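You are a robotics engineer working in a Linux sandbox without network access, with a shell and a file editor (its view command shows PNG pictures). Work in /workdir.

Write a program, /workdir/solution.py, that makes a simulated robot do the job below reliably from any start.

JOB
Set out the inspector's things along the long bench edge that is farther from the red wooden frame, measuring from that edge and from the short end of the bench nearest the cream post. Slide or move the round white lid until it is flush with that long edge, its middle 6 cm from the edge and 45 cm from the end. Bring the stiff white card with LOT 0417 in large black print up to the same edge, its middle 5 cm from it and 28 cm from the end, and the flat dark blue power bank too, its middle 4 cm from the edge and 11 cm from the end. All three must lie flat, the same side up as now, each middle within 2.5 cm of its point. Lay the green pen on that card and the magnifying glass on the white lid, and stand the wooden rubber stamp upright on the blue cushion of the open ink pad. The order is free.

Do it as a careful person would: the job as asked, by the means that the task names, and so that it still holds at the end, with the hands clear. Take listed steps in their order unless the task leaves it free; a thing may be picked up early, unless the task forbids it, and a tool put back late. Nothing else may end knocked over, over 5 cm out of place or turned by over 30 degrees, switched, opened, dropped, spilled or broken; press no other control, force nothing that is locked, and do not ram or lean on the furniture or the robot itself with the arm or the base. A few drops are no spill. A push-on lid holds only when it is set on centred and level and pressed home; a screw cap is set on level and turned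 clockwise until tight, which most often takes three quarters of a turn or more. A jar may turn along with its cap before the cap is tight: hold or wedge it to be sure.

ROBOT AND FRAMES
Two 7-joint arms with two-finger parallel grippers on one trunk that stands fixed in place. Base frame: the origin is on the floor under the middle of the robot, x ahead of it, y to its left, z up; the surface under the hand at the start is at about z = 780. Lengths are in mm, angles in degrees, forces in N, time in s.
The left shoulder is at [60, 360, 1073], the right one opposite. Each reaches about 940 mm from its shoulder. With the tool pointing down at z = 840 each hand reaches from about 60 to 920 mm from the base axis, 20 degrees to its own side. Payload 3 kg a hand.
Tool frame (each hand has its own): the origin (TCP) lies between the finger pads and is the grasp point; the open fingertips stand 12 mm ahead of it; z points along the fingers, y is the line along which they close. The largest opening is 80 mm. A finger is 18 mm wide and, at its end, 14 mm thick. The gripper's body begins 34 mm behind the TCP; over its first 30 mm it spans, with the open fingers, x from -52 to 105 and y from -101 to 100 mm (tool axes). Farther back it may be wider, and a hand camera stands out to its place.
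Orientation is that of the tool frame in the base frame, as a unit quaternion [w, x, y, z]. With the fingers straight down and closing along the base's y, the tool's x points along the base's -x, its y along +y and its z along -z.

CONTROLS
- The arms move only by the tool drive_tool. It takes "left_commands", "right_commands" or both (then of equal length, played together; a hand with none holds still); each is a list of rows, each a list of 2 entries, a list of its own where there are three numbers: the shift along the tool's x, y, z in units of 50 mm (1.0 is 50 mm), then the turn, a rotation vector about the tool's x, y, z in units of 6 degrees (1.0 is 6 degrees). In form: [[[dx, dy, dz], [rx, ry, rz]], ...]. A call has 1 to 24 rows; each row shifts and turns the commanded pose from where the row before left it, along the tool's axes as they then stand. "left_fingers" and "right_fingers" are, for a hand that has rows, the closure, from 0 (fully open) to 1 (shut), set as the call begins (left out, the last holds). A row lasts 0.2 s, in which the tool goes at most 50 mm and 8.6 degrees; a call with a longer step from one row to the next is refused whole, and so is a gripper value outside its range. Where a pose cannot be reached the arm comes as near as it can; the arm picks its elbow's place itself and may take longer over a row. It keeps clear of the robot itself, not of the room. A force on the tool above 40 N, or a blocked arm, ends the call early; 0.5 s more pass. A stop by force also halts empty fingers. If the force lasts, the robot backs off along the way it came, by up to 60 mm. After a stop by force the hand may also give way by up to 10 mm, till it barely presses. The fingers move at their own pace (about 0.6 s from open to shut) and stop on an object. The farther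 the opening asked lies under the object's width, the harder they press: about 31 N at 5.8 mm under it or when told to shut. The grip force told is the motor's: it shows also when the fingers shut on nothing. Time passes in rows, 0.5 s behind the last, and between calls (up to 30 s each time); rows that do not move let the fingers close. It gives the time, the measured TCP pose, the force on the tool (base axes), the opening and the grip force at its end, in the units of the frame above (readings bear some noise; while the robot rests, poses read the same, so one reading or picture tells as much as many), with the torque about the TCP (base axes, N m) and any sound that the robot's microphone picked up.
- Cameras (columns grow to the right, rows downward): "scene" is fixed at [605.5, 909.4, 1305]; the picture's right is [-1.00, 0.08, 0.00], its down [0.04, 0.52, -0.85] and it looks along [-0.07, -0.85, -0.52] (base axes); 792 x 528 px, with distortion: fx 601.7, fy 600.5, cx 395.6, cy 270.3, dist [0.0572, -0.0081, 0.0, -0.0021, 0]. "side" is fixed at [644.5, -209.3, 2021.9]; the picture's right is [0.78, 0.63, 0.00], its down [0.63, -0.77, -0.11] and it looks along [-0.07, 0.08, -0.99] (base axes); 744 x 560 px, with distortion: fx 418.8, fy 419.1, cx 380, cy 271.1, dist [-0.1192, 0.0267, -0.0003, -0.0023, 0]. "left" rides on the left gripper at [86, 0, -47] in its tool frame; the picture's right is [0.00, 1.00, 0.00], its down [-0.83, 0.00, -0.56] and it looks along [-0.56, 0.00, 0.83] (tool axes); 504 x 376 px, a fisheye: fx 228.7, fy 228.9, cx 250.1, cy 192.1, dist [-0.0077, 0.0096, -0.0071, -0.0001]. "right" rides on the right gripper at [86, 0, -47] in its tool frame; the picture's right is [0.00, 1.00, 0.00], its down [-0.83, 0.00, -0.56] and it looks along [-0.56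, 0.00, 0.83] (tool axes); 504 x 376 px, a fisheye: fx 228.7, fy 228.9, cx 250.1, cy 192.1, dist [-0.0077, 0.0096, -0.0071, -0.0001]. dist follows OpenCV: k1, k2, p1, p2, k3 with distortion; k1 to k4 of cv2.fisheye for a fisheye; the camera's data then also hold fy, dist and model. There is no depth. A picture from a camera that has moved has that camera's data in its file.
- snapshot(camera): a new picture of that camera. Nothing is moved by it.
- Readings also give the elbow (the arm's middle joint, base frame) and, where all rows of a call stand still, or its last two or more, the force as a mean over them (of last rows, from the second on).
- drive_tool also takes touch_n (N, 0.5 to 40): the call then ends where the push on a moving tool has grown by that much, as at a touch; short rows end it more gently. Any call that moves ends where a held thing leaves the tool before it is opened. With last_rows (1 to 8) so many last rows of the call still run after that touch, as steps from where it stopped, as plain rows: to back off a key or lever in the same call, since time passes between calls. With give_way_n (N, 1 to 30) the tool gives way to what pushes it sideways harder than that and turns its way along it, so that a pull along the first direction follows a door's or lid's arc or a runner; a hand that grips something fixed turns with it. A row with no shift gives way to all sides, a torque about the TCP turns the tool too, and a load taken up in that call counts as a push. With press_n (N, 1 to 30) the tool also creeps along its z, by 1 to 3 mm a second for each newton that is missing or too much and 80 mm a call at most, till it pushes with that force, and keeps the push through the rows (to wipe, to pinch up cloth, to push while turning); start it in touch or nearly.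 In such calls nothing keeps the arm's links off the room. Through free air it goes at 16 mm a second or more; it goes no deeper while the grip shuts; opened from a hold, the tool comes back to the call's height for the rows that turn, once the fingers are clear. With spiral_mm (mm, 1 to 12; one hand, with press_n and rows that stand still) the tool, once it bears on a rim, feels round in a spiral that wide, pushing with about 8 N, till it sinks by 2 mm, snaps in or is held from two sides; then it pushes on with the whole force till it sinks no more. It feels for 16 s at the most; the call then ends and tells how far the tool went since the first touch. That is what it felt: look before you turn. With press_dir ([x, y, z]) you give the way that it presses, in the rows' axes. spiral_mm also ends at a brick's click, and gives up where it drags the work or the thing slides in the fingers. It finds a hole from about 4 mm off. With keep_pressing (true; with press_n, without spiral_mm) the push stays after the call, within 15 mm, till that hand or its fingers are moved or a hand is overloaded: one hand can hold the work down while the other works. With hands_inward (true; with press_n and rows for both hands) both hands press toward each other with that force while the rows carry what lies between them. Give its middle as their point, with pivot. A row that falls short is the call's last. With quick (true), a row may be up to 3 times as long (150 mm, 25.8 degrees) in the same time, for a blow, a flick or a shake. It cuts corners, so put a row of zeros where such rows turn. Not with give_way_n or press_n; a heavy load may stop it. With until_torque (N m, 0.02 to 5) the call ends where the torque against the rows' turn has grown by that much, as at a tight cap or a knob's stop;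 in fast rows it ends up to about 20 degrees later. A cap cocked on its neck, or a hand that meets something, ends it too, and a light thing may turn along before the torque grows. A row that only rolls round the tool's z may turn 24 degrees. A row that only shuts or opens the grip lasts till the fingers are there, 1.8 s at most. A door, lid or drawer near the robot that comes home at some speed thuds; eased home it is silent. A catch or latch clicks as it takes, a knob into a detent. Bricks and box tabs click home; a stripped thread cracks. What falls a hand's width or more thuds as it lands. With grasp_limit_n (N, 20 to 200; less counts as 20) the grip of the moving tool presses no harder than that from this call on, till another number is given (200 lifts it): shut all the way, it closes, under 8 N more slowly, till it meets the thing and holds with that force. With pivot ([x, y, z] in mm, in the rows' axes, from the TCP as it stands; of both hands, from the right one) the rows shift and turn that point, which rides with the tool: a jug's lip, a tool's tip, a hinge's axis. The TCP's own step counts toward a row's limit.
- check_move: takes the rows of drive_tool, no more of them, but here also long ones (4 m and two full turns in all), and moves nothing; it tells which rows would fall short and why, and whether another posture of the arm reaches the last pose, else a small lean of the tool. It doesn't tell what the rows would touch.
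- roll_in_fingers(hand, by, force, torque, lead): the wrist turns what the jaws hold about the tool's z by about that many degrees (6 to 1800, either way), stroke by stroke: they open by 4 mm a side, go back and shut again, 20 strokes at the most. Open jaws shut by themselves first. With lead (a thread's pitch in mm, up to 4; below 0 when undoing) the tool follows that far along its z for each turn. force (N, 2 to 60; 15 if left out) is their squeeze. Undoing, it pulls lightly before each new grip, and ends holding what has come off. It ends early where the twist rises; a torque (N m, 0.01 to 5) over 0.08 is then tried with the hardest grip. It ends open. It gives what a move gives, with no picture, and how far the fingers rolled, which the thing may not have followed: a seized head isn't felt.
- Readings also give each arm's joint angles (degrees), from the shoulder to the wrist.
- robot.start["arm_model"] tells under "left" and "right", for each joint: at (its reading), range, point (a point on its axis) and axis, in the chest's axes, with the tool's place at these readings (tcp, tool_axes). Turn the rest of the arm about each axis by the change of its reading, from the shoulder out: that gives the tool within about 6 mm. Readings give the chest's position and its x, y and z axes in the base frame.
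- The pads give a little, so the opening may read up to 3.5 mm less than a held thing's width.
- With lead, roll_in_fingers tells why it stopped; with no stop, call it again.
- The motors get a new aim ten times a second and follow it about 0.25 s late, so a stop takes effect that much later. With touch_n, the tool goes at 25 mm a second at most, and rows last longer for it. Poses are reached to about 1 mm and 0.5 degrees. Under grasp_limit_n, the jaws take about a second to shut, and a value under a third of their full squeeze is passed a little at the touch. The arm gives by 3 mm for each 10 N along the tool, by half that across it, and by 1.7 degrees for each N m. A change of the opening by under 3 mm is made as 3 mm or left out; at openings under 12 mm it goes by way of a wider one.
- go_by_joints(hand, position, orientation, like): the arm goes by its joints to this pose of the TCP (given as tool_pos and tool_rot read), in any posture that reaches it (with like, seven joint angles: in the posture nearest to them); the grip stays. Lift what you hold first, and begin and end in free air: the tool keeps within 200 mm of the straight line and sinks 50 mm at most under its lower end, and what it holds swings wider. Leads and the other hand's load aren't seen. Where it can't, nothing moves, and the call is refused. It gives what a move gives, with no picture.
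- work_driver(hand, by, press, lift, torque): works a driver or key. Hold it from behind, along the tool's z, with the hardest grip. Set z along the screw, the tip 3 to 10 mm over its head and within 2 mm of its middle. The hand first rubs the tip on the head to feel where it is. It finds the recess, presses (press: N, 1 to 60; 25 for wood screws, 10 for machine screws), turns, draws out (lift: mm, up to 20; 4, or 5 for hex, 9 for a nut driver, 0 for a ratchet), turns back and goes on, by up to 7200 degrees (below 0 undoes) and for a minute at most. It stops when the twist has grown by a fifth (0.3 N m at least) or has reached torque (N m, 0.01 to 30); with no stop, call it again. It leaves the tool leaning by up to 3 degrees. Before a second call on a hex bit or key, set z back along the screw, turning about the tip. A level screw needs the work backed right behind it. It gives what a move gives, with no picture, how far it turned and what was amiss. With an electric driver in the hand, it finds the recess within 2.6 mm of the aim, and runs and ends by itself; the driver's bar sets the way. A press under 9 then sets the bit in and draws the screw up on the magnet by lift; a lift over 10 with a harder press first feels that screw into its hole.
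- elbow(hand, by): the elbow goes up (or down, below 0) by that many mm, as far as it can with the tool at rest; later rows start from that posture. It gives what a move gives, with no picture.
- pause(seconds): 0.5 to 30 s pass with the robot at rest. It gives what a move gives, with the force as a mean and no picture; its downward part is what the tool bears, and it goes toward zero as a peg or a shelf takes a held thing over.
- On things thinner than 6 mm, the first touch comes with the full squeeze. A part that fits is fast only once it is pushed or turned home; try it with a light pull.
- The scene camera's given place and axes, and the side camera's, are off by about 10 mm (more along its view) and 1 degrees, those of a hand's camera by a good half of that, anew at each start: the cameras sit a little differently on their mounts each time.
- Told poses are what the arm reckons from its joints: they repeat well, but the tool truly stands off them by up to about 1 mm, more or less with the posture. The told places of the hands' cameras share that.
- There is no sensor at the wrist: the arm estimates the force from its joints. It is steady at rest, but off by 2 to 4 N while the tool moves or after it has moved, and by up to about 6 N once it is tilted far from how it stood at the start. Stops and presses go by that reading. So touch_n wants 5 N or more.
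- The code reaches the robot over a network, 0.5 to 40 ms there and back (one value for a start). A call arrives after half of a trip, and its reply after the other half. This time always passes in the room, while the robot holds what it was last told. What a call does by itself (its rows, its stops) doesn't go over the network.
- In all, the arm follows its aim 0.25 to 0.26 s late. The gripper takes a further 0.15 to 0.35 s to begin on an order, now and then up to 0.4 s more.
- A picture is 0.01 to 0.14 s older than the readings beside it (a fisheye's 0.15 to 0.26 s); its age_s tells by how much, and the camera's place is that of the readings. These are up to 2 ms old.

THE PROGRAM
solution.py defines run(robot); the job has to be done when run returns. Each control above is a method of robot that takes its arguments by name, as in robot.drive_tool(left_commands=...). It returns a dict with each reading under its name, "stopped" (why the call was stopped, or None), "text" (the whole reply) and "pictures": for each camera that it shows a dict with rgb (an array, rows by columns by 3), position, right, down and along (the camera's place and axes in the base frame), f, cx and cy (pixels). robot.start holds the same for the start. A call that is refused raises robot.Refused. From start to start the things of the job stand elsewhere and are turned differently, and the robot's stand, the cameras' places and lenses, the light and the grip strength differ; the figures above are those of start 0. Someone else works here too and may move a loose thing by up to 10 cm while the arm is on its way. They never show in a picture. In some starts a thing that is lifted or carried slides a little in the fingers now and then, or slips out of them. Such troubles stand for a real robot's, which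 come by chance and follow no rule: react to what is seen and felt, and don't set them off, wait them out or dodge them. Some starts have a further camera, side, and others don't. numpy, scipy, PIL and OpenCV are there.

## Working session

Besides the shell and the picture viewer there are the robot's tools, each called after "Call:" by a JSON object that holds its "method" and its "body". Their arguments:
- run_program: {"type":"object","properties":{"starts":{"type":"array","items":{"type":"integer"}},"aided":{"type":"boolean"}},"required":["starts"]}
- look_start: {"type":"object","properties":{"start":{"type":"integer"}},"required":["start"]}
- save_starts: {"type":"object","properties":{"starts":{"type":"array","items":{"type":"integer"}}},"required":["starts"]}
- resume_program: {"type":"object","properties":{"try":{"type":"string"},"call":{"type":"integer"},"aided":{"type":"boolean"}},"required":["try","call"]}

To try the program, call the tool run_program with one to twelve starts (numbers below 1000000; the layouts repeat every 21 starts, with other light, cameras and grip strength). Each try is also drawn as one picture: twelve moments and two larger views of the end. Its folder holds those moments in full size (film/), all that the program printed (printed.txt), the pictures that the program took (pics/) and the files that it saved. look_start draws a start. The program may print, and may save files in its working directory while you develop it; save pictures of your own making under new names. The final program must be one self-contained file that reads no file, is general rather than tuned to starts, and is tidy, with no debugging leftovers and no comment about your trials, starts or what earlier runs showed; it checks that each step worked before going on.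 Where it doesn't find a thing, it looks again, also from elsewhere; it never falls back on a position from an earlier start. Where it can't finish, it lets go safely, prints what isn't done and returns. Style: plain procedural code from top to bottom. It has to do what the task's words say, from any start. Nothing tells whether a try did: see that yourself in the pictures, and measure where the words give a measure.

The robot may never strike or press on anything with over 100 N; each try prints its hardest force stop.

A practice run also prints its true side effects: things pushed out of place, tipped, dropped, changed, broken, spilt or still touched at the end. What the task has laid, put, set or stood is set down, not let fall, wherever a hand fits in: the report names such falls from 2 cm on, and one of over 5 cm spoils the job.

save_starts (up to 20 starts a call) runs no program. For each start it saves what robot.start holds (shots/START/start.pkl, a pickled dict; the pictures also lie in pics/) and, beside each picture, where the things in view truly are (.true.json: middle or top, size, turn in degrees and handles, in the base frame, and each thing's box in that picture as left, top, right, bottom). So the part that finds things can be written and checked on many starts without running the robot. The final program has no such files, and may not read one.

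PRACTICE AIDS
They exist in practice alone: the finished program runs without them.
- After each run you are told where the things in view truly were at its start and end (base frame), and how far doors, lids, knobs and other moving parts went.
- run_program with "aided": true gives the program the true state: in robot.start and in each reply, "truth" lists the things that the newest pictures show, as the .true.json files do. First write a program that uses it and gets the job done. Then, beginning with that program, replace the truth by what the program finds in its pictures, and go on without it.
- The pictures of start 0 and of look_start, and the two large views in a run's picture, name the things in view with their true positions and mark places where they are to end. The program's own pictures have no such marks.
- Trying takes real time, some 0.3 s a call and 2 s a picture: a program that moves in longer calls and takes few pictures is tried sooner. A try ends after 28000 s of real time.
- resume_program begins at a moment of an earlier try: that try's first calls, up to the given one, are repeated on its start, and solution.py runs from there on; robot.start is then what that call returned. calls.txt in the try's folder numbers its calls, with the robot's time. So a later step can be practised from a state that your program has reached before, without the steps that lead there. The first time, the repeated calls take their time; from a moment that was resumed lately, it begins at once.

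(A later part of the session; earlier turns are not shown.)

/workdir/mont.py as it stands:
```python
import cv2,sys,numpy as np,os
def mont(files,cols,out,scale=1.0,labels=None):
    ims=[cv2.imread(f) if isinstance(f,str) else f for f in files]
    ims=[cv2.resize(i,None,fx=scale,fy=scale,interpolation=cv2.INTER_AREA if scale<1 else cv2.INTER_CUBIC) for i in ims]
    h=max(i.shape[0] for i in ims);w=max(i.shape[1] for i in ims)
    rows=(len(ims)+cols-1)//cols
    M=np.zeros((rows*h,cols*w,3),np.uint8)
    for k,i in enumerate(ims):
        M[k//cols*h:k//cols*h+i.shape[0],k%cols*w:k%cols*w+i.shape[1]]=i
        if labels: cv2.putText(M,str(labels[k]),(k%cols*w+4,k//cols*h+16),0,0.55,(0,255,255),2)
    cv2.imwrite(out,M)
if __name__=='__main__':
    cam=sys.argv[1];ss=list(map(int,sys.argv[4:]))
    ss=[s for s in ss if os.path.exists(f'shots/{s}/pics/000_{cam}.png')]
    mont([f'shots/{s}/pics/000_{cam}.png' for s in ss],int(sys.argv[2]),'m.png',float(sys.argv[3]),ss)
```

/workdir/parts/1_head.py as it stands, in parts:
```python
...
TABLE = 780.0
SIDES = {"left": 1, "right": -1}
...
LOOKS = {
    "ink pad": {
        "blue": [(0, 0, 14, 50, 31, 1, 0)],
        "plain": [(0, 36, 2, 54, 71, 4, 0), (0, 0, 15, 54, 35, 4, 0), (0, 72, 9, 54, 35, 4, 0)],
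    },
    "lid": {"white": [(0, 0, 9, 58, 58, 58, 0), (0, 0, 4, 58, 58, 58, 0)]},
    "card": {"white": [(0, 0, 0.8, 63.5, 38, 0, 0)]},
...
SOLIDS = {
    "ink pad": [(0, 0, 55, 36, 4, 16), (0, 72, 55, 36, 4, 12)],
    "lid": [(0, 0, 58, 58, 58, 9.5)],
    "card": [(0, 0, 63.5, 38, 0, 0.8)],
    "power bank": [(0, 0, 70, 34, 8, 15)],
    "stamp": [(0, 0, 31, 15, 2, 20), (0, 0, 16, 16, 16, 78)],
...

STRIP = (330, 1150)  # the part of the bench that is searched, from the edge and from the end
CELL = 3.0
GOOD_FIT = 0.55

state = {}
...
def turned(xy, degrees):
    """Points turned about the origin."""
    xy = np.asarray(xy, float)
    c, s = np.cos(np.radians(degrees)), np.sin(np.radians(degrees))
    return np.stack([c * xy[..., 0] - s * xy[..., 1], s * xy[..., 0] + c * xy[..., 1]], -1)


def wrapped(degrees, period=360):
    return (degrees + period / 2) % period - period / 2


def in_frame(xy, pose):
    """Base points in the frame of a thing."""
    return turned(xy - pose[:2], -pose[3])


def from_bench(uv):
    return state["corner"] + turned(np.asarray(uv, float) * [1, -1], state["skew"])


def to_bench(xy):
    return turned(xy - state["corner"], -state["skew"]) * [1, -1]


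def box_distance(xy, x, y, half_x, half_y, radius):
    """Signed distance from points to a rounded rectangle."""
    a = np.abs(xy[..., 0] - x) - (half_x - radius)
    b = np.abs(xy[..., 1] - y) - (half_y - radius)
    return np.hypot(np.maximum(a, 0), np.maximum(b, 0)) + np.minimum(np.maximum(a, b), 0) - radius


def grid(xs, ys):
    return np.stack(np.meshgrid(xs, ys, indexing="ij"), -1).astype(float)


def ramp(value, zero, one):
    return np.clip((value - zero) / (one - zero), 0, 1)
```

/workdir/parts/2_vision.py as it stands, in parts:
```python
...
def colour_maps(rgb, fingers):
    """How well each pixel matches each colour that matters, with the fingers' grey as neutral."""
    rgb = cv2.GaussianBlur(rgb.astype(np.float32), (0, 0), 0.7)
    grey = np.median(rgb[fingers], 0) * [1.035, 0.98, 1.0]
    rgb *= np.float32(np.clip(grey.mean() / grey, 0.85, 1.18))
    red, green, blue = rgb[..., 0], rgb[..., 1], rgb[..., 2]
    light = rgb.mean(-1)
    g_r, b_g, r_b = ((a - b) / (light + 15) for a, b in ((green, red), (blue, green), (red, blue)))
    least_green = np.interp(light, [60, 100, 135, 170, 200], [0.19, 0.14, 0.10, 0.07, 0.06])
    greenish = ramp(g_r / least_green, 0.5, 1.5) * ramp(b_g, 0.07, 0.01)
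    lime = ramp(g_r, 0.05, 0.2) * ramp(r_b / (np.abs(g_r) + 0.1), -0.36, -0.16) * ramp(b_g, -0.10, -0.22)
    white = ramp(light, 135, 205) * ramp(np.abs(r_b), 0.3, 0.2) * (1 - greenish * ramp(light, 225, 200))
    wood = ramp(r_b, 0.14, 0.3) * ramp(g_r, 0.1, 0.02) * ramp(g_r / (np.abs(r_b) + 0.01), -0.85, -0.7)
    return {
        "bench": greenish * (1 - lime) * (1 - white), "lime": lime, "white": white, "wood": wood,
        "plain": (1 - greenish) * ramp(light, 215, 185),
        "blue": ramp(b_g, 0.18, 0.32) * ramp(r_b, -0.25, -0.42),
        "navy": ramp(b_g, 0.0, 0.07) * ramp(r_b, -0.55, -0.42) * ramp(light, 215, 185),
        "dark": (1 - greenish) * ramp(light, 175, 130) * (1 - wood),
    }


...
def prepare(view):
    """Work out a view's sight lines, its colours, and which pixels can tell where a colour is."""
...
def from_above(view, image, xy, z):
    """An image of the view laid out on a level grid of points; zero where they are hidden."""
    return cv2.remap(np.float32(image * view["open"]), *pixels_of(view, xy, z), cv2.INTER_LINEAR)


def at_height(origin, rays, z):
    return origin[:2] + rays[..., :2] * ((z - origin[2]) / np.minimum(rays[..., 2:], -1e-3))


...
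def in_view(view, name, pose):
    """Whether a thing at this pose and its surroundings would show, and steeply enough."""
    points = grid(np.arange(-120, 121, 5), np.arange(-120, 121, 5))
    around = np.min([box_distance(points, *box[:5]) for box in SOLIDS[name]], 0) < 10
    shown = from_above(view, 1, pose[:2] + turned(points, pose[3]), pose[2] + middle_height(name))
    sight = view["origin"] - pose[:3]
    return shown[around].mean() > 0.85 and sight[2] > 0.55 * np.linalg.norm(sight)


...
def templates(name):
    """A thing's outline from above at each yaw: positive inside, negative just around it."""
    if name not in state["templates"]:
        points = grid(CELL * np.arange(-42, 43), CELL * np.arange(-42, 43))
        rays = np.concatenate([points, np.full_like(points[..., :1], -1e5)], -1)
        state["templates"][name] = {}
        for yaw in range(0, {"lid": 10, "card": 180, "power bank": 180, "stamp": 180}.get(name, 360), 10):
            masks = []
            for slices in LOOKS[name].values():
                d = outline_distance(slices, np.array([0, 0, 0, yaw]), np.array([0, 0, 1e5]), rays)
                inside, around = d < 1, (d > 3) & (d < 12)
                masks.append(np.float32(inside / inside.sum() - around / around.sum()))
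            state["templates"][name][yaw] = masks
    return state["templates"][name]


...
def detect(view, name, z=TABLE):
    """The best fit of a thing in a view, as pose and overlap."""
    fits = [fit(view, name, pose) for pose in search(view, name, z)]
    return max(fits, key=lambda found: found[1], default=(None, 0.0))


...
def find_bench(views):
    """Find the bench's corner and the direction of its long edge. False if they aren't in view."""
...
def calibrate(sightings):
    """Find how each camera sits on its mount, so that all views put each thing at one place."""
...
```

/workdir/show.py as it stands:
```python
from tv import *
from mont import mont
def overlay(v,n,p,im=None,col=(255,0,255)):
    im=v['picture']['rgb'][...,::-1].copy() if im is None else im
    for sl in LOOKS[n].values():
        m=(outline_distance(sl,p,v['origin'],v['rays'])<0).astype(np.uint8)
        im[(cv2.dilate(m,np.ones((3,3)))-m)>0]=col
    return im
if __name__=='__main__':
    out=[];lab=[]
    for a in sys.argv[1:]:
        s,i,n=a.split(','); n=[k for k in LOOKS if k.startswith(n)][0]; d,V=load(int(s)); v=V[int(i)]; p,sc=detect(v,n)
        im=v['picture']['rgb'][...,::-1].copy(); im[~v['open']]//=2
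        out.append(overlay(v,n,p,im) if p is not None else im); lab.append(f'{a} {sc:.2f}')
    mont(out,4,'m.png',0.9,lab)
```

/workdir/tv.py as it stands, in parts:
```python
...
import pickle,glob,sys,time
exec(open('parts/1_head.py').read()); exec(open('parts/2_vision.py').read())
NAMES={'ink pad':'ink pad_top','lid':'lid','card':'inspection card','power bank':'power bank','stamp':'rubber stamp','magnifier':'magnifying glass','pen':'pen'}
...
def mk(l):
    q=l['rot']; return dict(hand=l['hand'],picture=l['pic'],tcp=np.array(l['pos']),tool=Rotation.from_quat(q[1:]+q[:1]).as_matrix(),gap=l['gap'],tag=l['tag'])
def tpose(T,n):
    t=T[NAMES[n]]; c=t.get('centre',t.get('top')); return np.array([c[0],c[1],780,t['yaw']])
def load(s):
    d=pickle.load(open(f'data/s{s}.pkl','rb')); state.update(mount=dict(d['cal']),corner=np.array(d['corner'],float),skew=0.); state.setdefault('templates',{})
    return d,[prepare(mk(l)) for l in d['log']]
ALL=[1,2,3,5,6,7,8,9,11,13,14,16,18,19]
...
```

View /workdir/m.png

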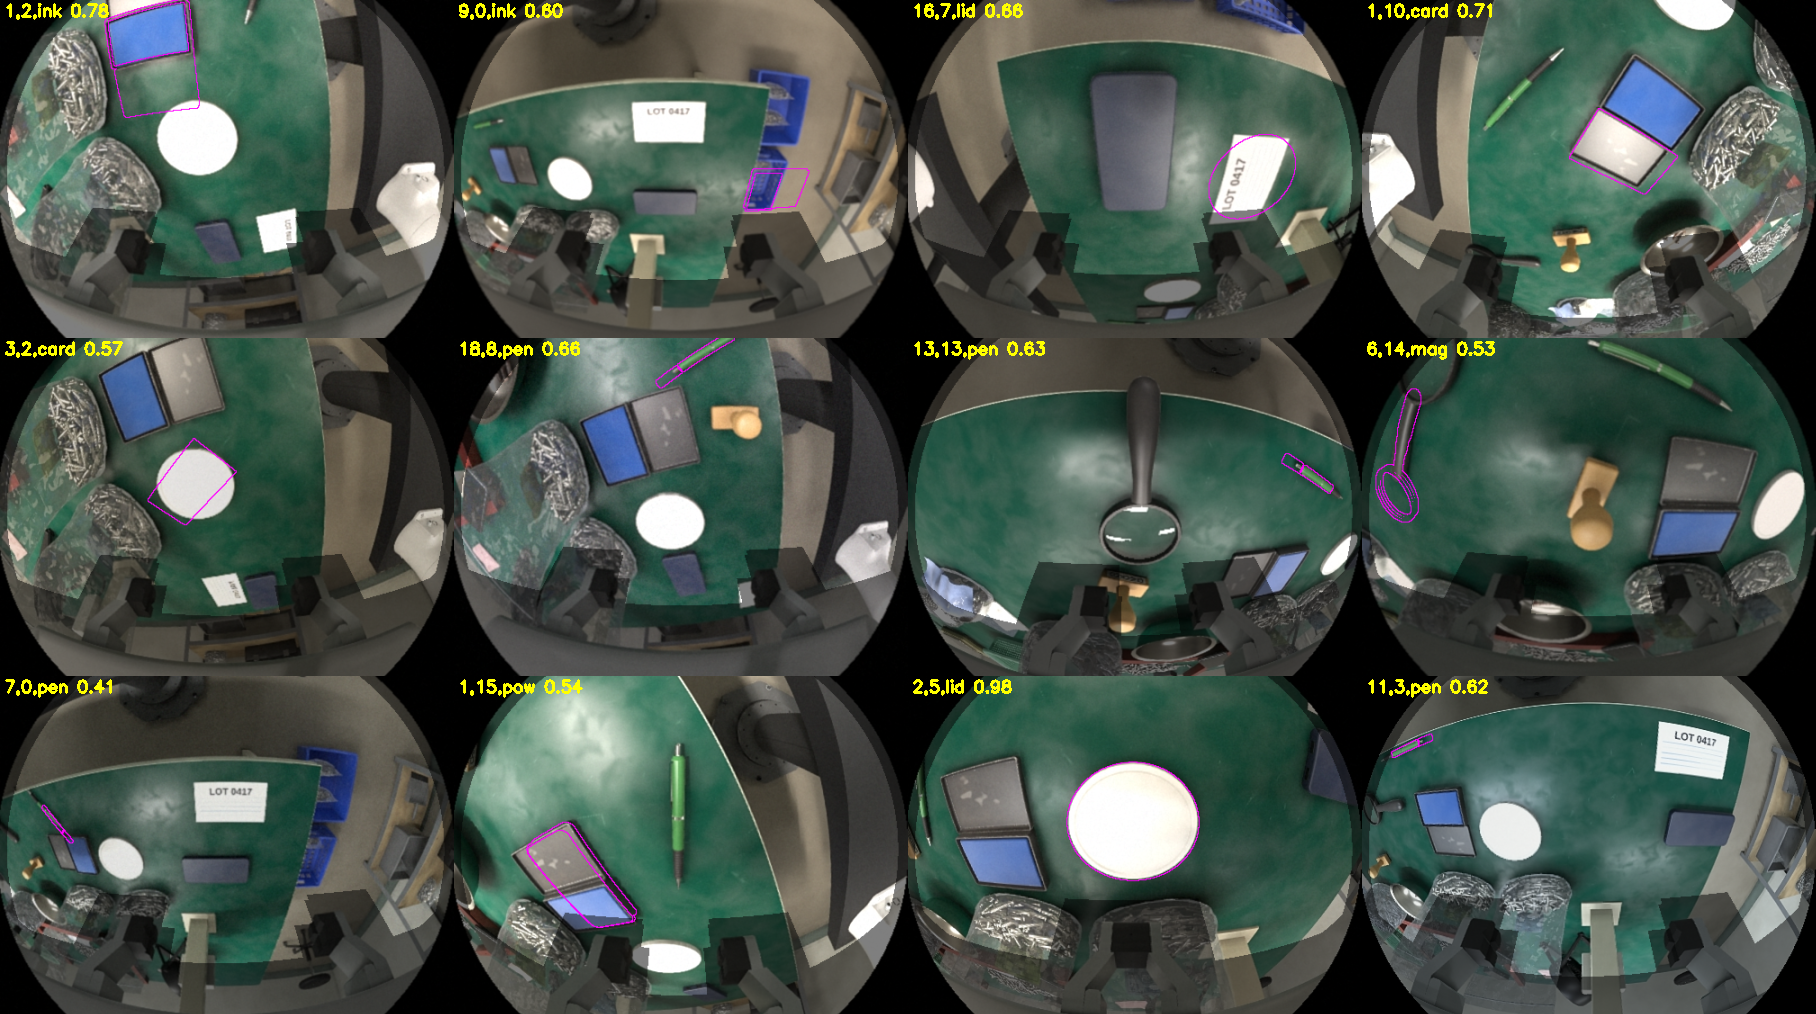

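```bash
cd /workdir && python3 - <<'E'
s=open('parts/1_head.py').read()
s=s.replace('[(0, 0, 9, 58, 58, 58, 0), (0, 0, 4, 58, 58, 58, 0)]','[(0, 0, 9, 58, 58, 58, 0)]')
s=s.replace('GOOD_FIT = 0.55\n','''# The overlap that a fit needs where a thing is expected, and where it is not.
FAIR_FIT = 0.5
SURE_FIT = {"ink pad": 0.8, "lid": 0.78, "card": 0.76, "power bank": 0.62, "stamp": 0.62, "magnifier": 0.58, "pen": 0.68}
''')
open('parts/1_head.py','w').write(s)
s=open('parts/2_vision.py').read()
s=s.rstrip()+'''


def agreed_sightings(views):
    """Each thing's best fit in any of the views, and the fits in other views that agree with it."""
    sightings = []
    for name in LOOKS:
        found = [(view, *detect(view, name)) for view in views]
        _, best_pose, best_overlap = max(found, key=lambda entry: entry[2])
        sightings += [(view, name, pose) for view, pose, overlap in found
                      if overlap > max(FAIR_FIT, best_overlap - 0.25)
                      and np.linalg.norm(pose[:2] - best_pose[:2]) < 45
                      and abs(wrapped(pose[3] - best_pose[3], SYMMETRY[name])) < 20]
    return sightings
'''
open('parts/2_vision.py','w').write(s)
s=open('parts/1_head.py').read()
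s=s.replace('STRIP = (','SYMMETRY = {"ink pad": 360, "lid": 10, "card": 180, "power bank": 180, "stamp": 180, "magnifier": 360, "pen": 360}\n\nSTRIP = (')
open('parts/1_head.py','w').write(s)
s=open('parts/2_vision.py').read()
s=s.replace('{"lid": 10, "card": 180, "power bank": 180, "stamp": 180}.get(name, 360)','SYMMETRY[name]')
open('parts/2_vision.py','w').write(s)
E
cat > tc.py <<'E'
from tv import *
def one(s):
    d=pickle.load(open(f'data/s{s}.pkl','rb')); state.update(mount={h:np.zeros(6) for h in SIDES},corner=np.array([0.,2000]),skew=0.); state.setdefault('templates',{})
    V=[mk(l) for l in d['log']]; S=[v for v in V if v['tag'] in('first','survey')]; t0=time.time()
    out=f'{s:2d} '
    find_bench([prepare(v) for v in V[:2]]); out+=f"first {(state['corner']-d['corner']).round(0)} {state['skew']:.1f} "
    for k in range(2):
        sg=agreed_sightings([prepare(v) for v in S]); calibrate(sg); find_bench([prepare(v) for v in S])
        out+=f"| n{len(sg)} {(state['corner']-d['corner']).round(1)} {state['skew']:.2f} "
    out+=f'{time.time()-t0:.0f}s\n    '
    for h in SIDES: out+=f"{(state['mount'][h]-d['cal'][h]).round(1)} "
    out+='\n    '
    for v in V:
        if v['tag'] in('first','survey'): continue
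        n=[k for k,t in NAMES.items() if t==v['tag']][0]; p,sc=detect(prepare(v),n); tp=tpose(d['T'],n)
        out+=f"{n[:3]} {(p[:2]-tp[:2]).round(1)} {sc:.2f} "
    pickle.dump(dict(mount=state['mount'],corner=state['corner'],skew=state['skew']),open(f'data/c{s}.pk','wb'))
    return out
if __name__=='__main__':
    import multiprocessing as mp
    np.set_printoptions(suppress=True,linewidth=200)
    print('\n'.join(mp.Pool(2).map(one,list(map(int,sys.argv[1:])) or ALL)))
E
python3 tc.py
```

```text
 1 first [-8. -4.] 0.3 | n32 [-0.4 -1.4] 0.09 | n35 [-0.9 -0.3] 0.07 30s
    [ 0.8  0.  -0.5  0.1 -0.1 -0. ] [ 0.1 -1.9  0.1 -0.3 -0.2 -0.1] 
    lid [-0.7 -0.7] 0.92 car [-0.3 -0.5] 0.97 pow [-0.8  1. ] 0.73 mag [-5.3 -1.4] 0.60 sta [-0.8 -0.8] 0.91 pen [-0.3  0.8] 0.86 ink [-1.6 -1.1] 0.90 
 2 first [-3. -4.] 0.3 | n34 [-0.6  0.2] 0.04 | n34 [-0.4  0.3] 0.03 26s
    [-0.7 -1.1 -0.2 -0.   0.1 -0.2] [-0.2 -3.  -0.3 -0.3 -0.1  0.1] 
    lid [-1.1  0.3] 0.98 car [-2.5 -0.5] 0.92 pow [-0.5  0.9] 0.85 mag [-1.3  0.7] 0.82 sta [1.1 0.2] 0.88 pen [2.4 0.7] 0.85 ink [-1.3  0.7] 0.94 
 3 first [ 7. -8.] -0.7 | n34 [ 0.4 -3.6] 0.04 | n34 [-0.3 -1.8] 0.09 30s
    [-0.6 -2.7  0.7 -0.2  0.1  0.2] [ 0.4 -3.1  1.4 -0.5 -0.1 -0.1] 
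    lid [-0.5 -0.6] 0.93 car [-1.7 -0.3] 0.94 pow [-0.8  0.8] 0.88 mag [0.1 1.7] 0.61 sta [-0.7  1.2] 0.82 pen [-0.4  0.2] 0.89 ink [-2.1  1. ] 0.94 
 5 first [ 2. -4.] -0.5 | n31 [-0.6 -3.7] -0.03 | n36 [-1.  -0.4] 0.02 28s
    [-0.4 -1.8 -0.7 -0.1 -0.   0.2] [-1.5 -1.6  0.5  0.1  0.1  0.1] 
    lid [-0.9 -1.5] 0.96 car [-2.2 -0.3] 0.92 pow [-0.  -1.3] 0.71 mag [-0.3 -1. ] 0.67 sta [ 1.2 -2. ] 0.89 pen [-0.2 -2. ] 0.83 ink [-1.7 -1.5] 0.90 
 6 first [-8. -6.] 0.7 | n37 [-1.6 -0.7] 0.17 | n37 [-1.6 -0.2] 0.15 28s
    [-0.4 -2.7 -0.6 -0.3  0.2  0.1] [ 0.5 -4.5  0.  -0.5 -0.1  0. ] 
    lid [-0.8 -0.2] 0.97 car [-1.8  0.3] 0.96 pow [-1.1  1.4] 0.90 mag [0.4 0.7] 0.63 sta [-0.5  0.2] 0.93 pen [-0.8  2.4] 0.87 ink [-1.9  0.5] 0.92 
 7 first [5. 3.] -0.9 | n37 [ 1.5 -1. ] -0.03 | n36 [ 1.3 -1.1] -0.03 26s
    [ 2.1  0.8 -0.3  0.1 -0.4 -0.1] [-1.8  1.6  1.4  0.4  0.   0.1] 
    lid [ 1.7 -0.1] 0.94 car [ 0.5 -0.2] 0.94 pow [0.9 0.7] 0.77 mag [ 0.2 -1.6] 0.77 sta [ 1.1 -1.9] 0.92 pen [ 2.3 -1.9] 0.85 ink [-0.3 -1.8] 0.93 
 8 first [-11. -11.] 0.6 | n38 [ 0.7 -1.7] -0.07 | n37 [ 0.5 -0.9] -0.05 25s
    [ 0.5 -0.4  0.1 -0.1 -0.1 -0. ] [ 0.5 -1.4 -0.8 -0.2 -0.2 -0. ] 
    lid [ 0.3 -1.3] 0.97 car [-0.6 -0.2] 0.97 pow [ 0. -1.] 0.91 mag [-0.8 -0.5] 0.64 sta [-0.5  0.7] 0.84 pen [ 0.1 -1.8] 0.91 ink [-1.1 -0. ] 0.94 
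 9 first [ -4. -15.] 0.3 | n34 [-0.1 -0.6] 0.12 | n33 [-0.9  0.7] 0.16 25s
    [-0.5 -1.6 -2.8 -0.2  0.3 -0. ] [ 1.2 -2.2 -1.3 -0.5 -0.2 -0.1] 
    lid [-0.8  0.9] 0.98 car [-1.2  0.8] 0.97 pow [-2.3  3.2] 0.73 mag [0.  1.6] 0.83 sta [0.1 1.3] 0.91 pen [-0.6  2.6] 0.89 ink [-0.8  0.4] 0.96 
11 first [-11.  -6.] 0.6 | n33 [-1.3  2.7] 0.20 | n33 [-0.6  2. ] 0.16 26s
    [ 0.4  1.  -1.2  0.1 -0.1  0.2] [-0.2 -0.2 -0.8  0.1 -0.2  0.2] 
    lid [ 1.1 -0. ] 1.00 car [1.1 0.4] 0.93 pow [1.3 2.9] 0.81 mag [ 0.9 -0.3] 0.84 sta [3.2 0.3] 0.92 pen [2.1 0.6] 0.88 ink [-0.6 -0.8] 0.96 
13 first [-4.  4.] 0.3 | n38 [-0.1  0.2] 0.02 | n39 [-0.1  0.7] 0.06 25s
    [ 0.3 -1.1 -0.5 -0.1  0.2  0. ] [ 1.4 -1.6 -1.1 -0.3 -0.  -0.3] 
    lid [0.3 1.1] 0.96 car [-0.9  1.4] 0.93 pow [-1.4  1.4] 0.84 mag [-2.3  1.5] 0.79 sta [1.9 1.8] 0.93 pen [-1.2  4.3] 0.90 ink [-0.9  2.3] 0.91 
14 first [-5.  3.] 0.6 | n32 [-0.6 -0.7] 0.17 | n36 [ 0.1 -1.7] 0.11 27s
    [ 1.9 -0.7  1.  -0.1 -0.2 -0.2] [ 0.3 -0.9 -2.5 -0.3 -0.3 -0. ] 
    lid [0.3 0.8] 0.94 car [0.1 0.7] 0.93 pow [-1.9  1.3] 0.76 mag [ 0.7 -0.2] 0.83 sta [-0.6  0.2] 0.75 pen [1.4 0.9] 0.90 ink [-1.4 -0.1] 0.92 
16 first [-4. -4.] -0.1 | n32 [-0.2 -2.8] 0.02 | n32 [-0.6 -1.4] 0.04 25s
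    [ 0.6 -1.4 -0.1 -0.1 -0.1  0.1] [ 1.7 -1.9 -3.5 -0.4 -0.3 -0.2] 
    lid [0.3 0. ] 0.97 car [-0.5  0.2] 0.97 pow [0.4 0.4] 0.92 mag [0.2 0.9] 0.66 sta [-0.8  1.9] 0.84 pen [2.  1.1] 0.89 ink [-2.   0.5] 0.88 
18 first [-6. -1.] 0.5 | n40 [0.1 1.1] -0.01 | n40 [0.6 1.3] -0.06 24s
    [-0.  -1.1 -0.6 -0.3  0.1  0.3] [-0.7 -4.7 -0.3 -0.6  0.1 -0.1] 
    lid [ 0.2 -0.6] 0.97 car [-0.6  0.1] 0.95 pow [0.9 0.3] 0.83 mag [-0.5 -1. ] 0.62 sta [-0.5 -1.1] 0.89 pen [-0.5 -1.9] 0.91 ink [-2.7 -1. ] 0.92 
19 first [-2. -3.] 0.1 | n35 [0.6 1. ] 0.05 | n34 [0.9 1. ] 0.02 22s
    [ 1.9 -0.9 -1.3 -0.2 -0.2  0.1] [-0.1 -1.4 -2.1 -0.2 -0.3 -0. ] 
    lid [0.9 0.8] 0.96 car [-0.   0.8] 0.94 pow [1.2 2.7] 0.80 mag [ 2.2 -0.8] 0.58 sta [ 1.5 -0.6] 0.88 pen [4.1 1.8] 0.90 ink [-0.6 -0.9] 0.90 
```

```bash
cd /workdir && cat > cm.py <<'E'
from show import *
out=[];lab=[]
for a in sys.argv[2:]:
    s,i,n=a.split(','); n=[k for k in LOOKS if k.startswith(n)][0]; d,V=load(int(s)); v=V[int(i)]; p,sc=detect(v,n)
    c=(slice(0,270),slice(130,370))
    im=v['picture']['rgb'][...,::-1].copy(); m=cv2.cvtColor(np.uint8(255*v['colours'][sys.argv[1]]*v['usable'].get(sys.argv[1],1)),cv2.COLOR_GRAY2BGR)
    out.append(np.hstack([im[c],(overlay(v,n,p,m) if p is not None else m)[c]])); lab.append(f'{a} {sc:.2f}')
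mont(out,4,'m.png',1,lab)
E
python3 cm.py dark 1,13,mag 3,13,mag 5,13,mag 6,13,mag 8,13,mag 16,13,mag 18,13,mag 19,13,mag
```

```text
(no output)
```

View /workdir/m.png

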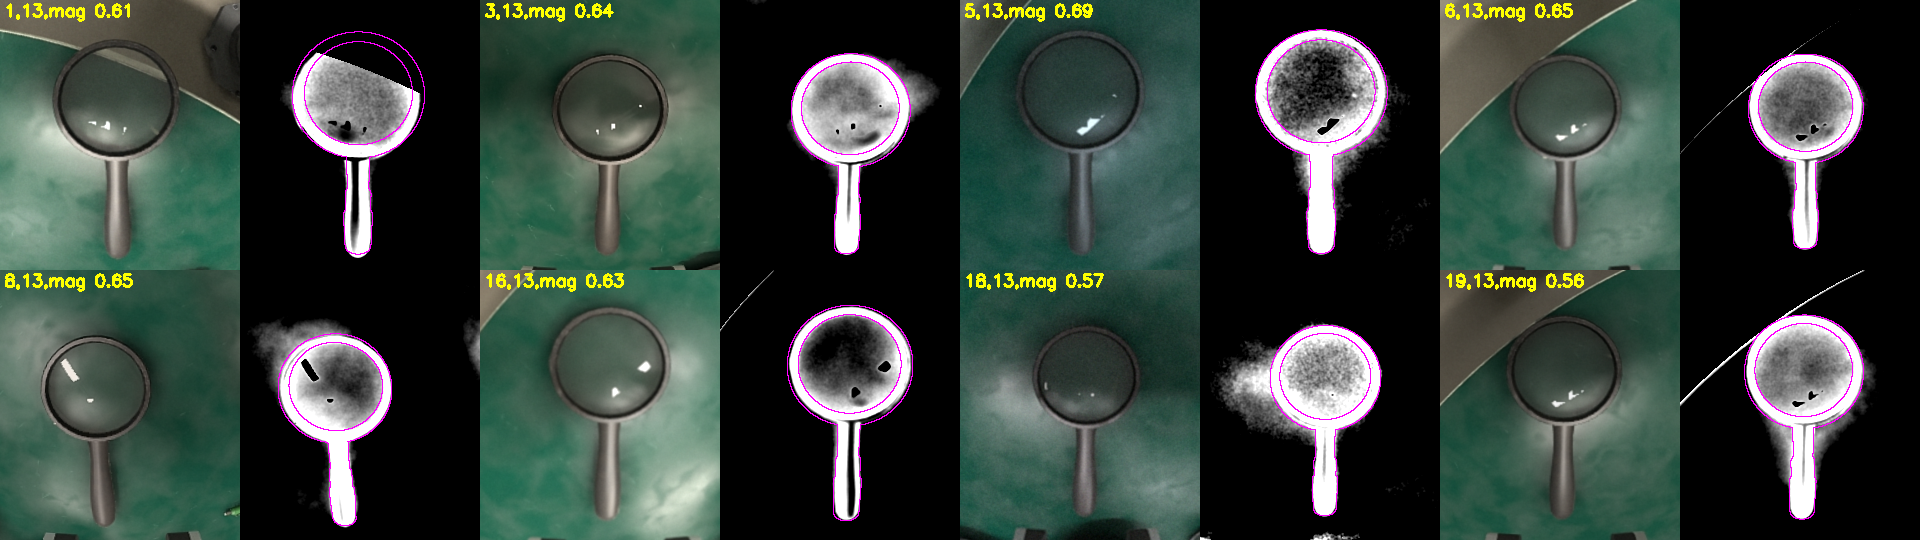

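```bash
cd /workdir && python3 - <<'E'
s=open('parts/2_vision.py').read()
s=s.replace('"dark": (1 - greenish) * ramp(light, 175, 130) * (1 - wood),','"dark": ramp(g_r / least_green, 0.85, 0.35) * ramp(light, 185, 140) * (1 - wood),')
s=s.rstrip()+'''


def map_clutter(views):
    """Chart how far each point is from other things: from where the top was never seen bare."""
    uv = grid(np.arange(-300, 600, CELL), np.arange(-300, 1500, CELL))
    xy = from_bench(uv)
    bare = np.max([from_above(view, view["colours"]["bench"] * (view["rays"][..., 2] < -0.5), xy, TABLE)
                   for view in views], 0) > 0.6
    for name, pose in state["things"].items():
        bare |= footprint_distance(name, pose, xy) < 20
    bare |= (uv < 15).any(-1)
    clutter = ndimage.binary_opening(~bare, np.ones((7, 7)))
    state["clutter"] = CELL * (ndimage.distance_transform_edt(~clutter) - ndimage.distance_transform_edt(clutter))
'''
s=s.replace('''    around = np.min([box_distance(points, *box[:5]) for box in SOLIDS[name]], 0) < 10
''','''    around = footprint_distance(name, np.zeros(4), points) < 10
''')
open('parts/2_vision.py','w').write(s)
s=open('parts/1_head.py').read()
s=s.replace('def grid(','''def footprint_distance(name, pose, xy):
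    return np.min([box_distance(in_frame(xy, pose), *box[:5]) for box in SOLIDS[name]], 0)


def grid(''')
open('parts/1_head.py','w').write(s)
E
cat > tm.py <<'E'
from tv import *
from mont import mont
def loadc(s):
    d=pickle.load(open(f'data/s{s}.pkl','rb')); state.update(pickle.load(open(f'data/c{s}.pk','rb'))); state.setdefault('templates',{})
    state['things']={n:tpose(d['T'],n) for n in LOOKS}
    return d,[prepare(mk(l)) for l in d['log']]
if __name__=='__main__':
  out=[]
  for s in ALL:
    d,V=loadc(s); S=[v for v in V if v['tag'] in('first','survey')]; map_clutter(S)
    c=state['clutter']; im=np.zeros(c.shape+(3,),np.uint8); im[c<0]=(90,90,90)
    px=lambda xy:np.int32(np.round((to_bench(xy)[...,::-1]+300)/3))
    for k,t in d['T'].items():
        if 'centre' in t and 'size' in t:
            b=np.array([[1,1],[1,-1],[-1,-1],[-1,1]])*np.array(t['size'][:2])/2
            cv2.polylines(im,[px(t['centre'][:2]+turned(b,t['yaw']))],True,(0,255,0) if k in NAMES.values() or k=='ink pad' else (0,0,255))
    out.append(im[90:260,80:540])
  mont(out,4,'m.png',1,ALL)
E
python3 tm.py
```

```text
(no output)
```

View /workdir/m.png

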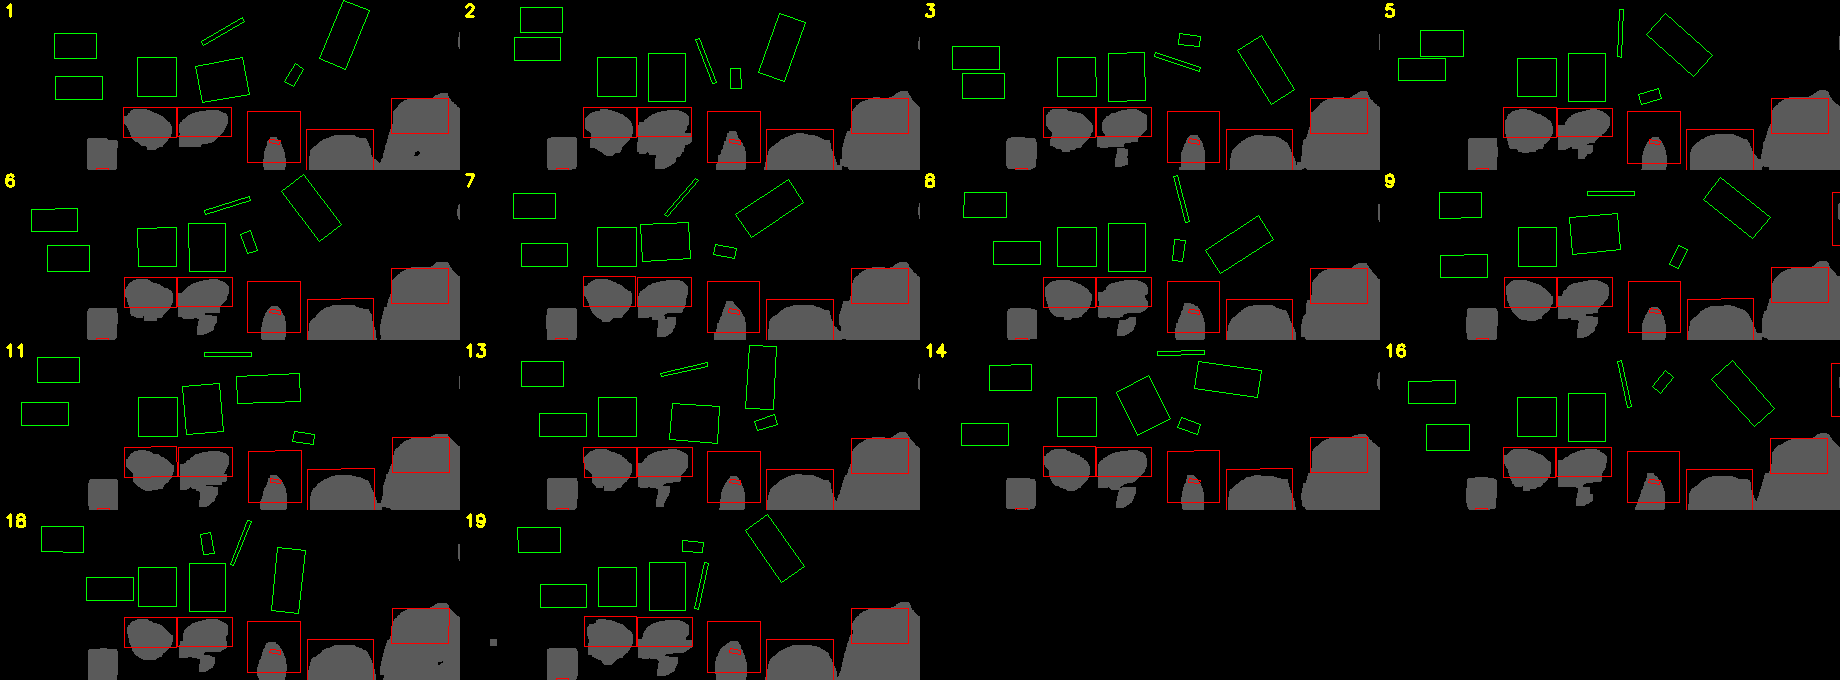

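```bash
cd /workdir && python3 - <<'E'
s=open('parts/2_vision.py').read()
s=s[:s.index('def map_clutter')]+'''def map_clutter(views):
    """Chart the distance to other things. Room is free where a view looks through it onto bare top."""
    uv = grid(np.arange(-300, 600, CELL), np.arange(-300, 1500, CELL))
    free = (uv < 15).any(-1)
    for view in views:
        ground = at_height(view["origin"], view["rays"], TABLE)
        bare = (view["colours"]["bench"] > 0.5) | (to_bench(ground) < 10).any(-1)
        for name, pose in state["things"].items():
            bare |= footprint_distance(name, pose, ground) < 20
        free |= from_above(view, bare & (view["rays"][..., 2] < -0.5), from_bench(uv), TABLE + 40) > 0.5
    clutter = ndimage.binary_opening(~free, np.ones((10, 10)))
    state["clutter"] = CELL * (ndimage.distance_transform_edt(~clutter) - ndimage.distance_transform_edt(clutter))
'''
open('parts/2_vision.py','w').write(s)
E
python3 tm.py
```

```text
(no output)
```

View /workdir/m.png

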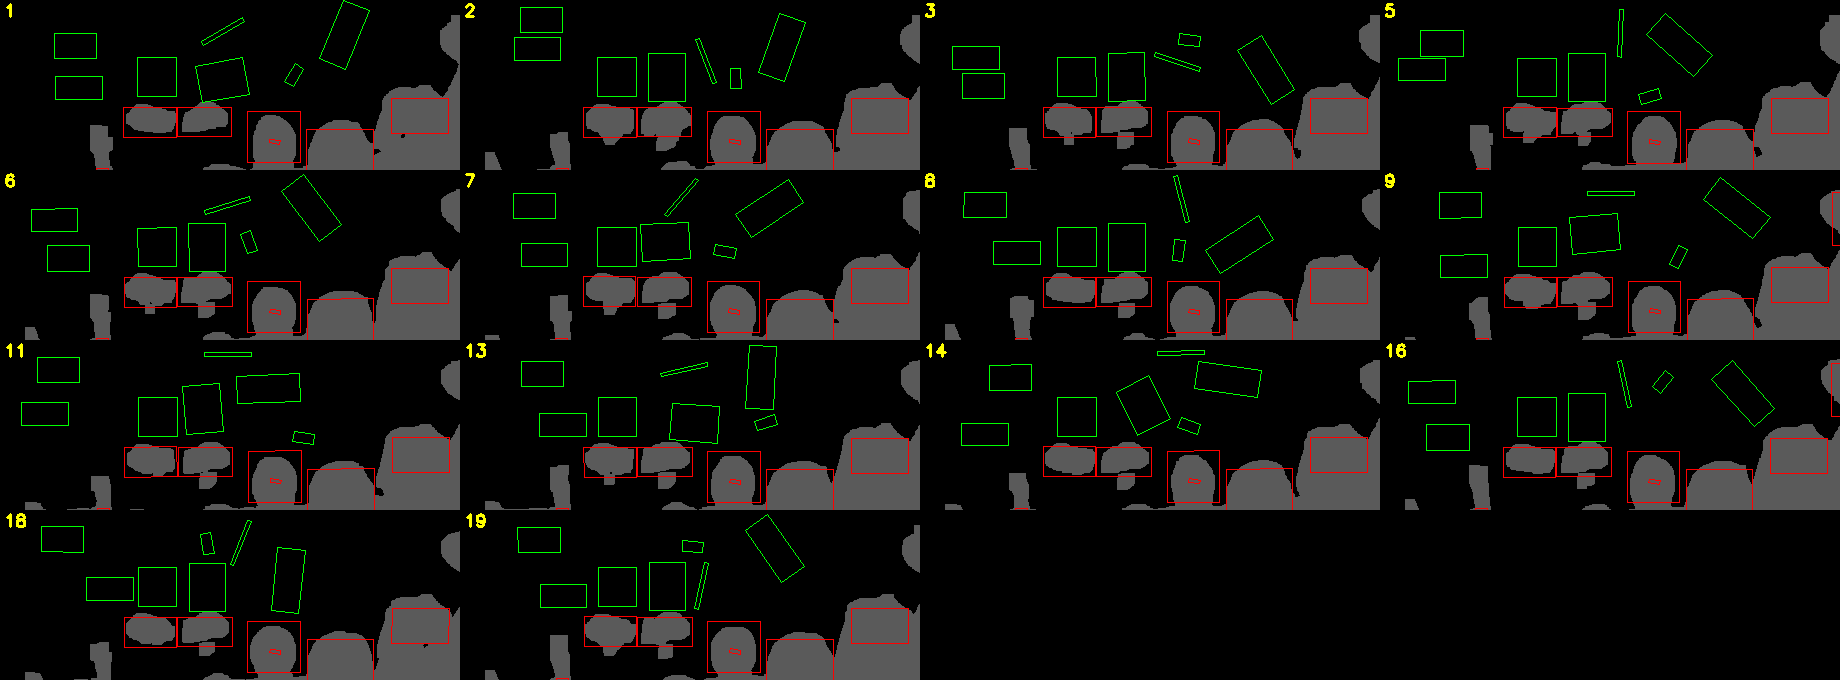

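```bash
cd /workdir && python3 - <<'E'
import pickle
for s in (0,1,5,8,13,22,30):
    d=pickle.load(open(f'shots/{s}/start.pkl','rb'))
    if s==0: print([k for k in d])
    print(s,d['chest position'],d['left_tool_pos'],d['left_tool_rot'],d['right_tool_pos'],d['right_tool_rot'],d['left_finger_gap'],d['left_joint angles'][6],d['right_joint angles'][6])
E
ls runs/011_start3 runs/011_start3/pics | head -20; head -c 600 runs/011_start3/calls.txt
```

```text
['stopped', 'text', 'time', 'left_tool_pos', 'left_tool_rot', 'left_force', 'left_moment', 'left_finger_gap', 'left_grip_force', 'left_joint angles', 'left_elbow', 'right_tool_pos', 'right_tool_rot', 'right_force', 'right_moment', 'right_finger_gap', 'right_grip_force', 'right_joint angles', 'right_elbow', 'chest position', 'chest axes', 'pictures', 'arm_model']
0 [0.0, -0.0, 1073.2] [490.2, 317.4, 984.0] [0.0, 0.001, 1.0, 0.0] [570.5, -203.3, 988.7] [0.0, 0.0, 1.0, 0.0] 80.0 4.8 17.3
1 [0.1, -0.1, 1073.0] [482.3, 309.5, 991.7] [0.0, 0.0, 1.0, 0.0] [626.3, -192.1, 1042.7] [0.0, 0.0, 1.0, 0.0] 80.2 5.7 17.0
5 [-0.2, -0.1, 1072.8] [609.4, 313.0, 1025.1] [0.0, 0.0, 1.0, 0.0] [587.7, -246.3, 1001.4] [-0.001, 0.0, 1.0, 0.0] 79.9 4.9 12.4
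8 [0.3, 0.2, 1073.1] [459.3, 264.7, 1027.8] [0.0, -0.002, 1.0, 0.0] [619.9, -120.4, 1065.8] [0.0, 0.0, 1.0, 0.0] 80.0 11.0 23.7
13 [-0.2, -0.1, 1073.0] [600.0, 306.3, 1036.8] [0.0, -0.001, 1.0, 0.0] [502.3, -197.9, 990.8] [0.0, -0.001, 1.0, 0.0] 79.9 5.7 19.3
22 [0.0, 0.0, 1072.9] [552.9, 327.0, 998.6] [0.0, -0.001, 1.0, 0.0] [526.6, -183.3, 1020.8] [0.0, -0.001, 1.0, 0.0] 80.0 3.7 20.3
30 [0.0, 0.1, 1073.1] [548.0, 209.3, 1021.5] [0.0, -0.001, 1.0, 0.0] [498.9, -209.9, 1074.4] [0.0, 0.0, 1.0, 0.0] 80.0 17.0 17.1
runs/011_start3:
calls.txt
film
film.png
log.pkl
pics
printed.txt
solution.py

runs/011_start3/pics:
000_left.json
000_left.png
000_right.json
000_right.png
000_scene.json
000_scene.png
000_side.json
000_side.png
003_left.json
003_left.png
1 1.3 s drive_tool
2 3.6 s drive_tool
3 3.6 s snapshot
4 4.4 s drive_tool
5 6.5 s drive_tool
6 6.5 s snapshot
7 9.4 s drive_tool
8 9.4 s snapshot
9 12.4 s drive_tool
10 12.4 s snapshot
11 15.3 s drive_tool
12 15.3 s snapshot
13 17.9 s drive_tool
14 19.8 s drive_tool
15 19.8 s snapshot
16 22.4 s drive_tool
17 22.4 s snapshot
18 25.7 s drive_tool
19 25.7 s snapshot
20 28.6 s drive_tool
21 31.5 s drive_tool
22 34.4 s drive_tool
23 34.5 s snapshot
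24 37.4 s drive_tool
25 37.4 s snapshot
26 40.1 s drive_tool
27 40.1 s snapshot
28 42.9 s drive_tool
29 42.9 s snapshot
30 45.8 s drive_tool
31 45.9 s s
```

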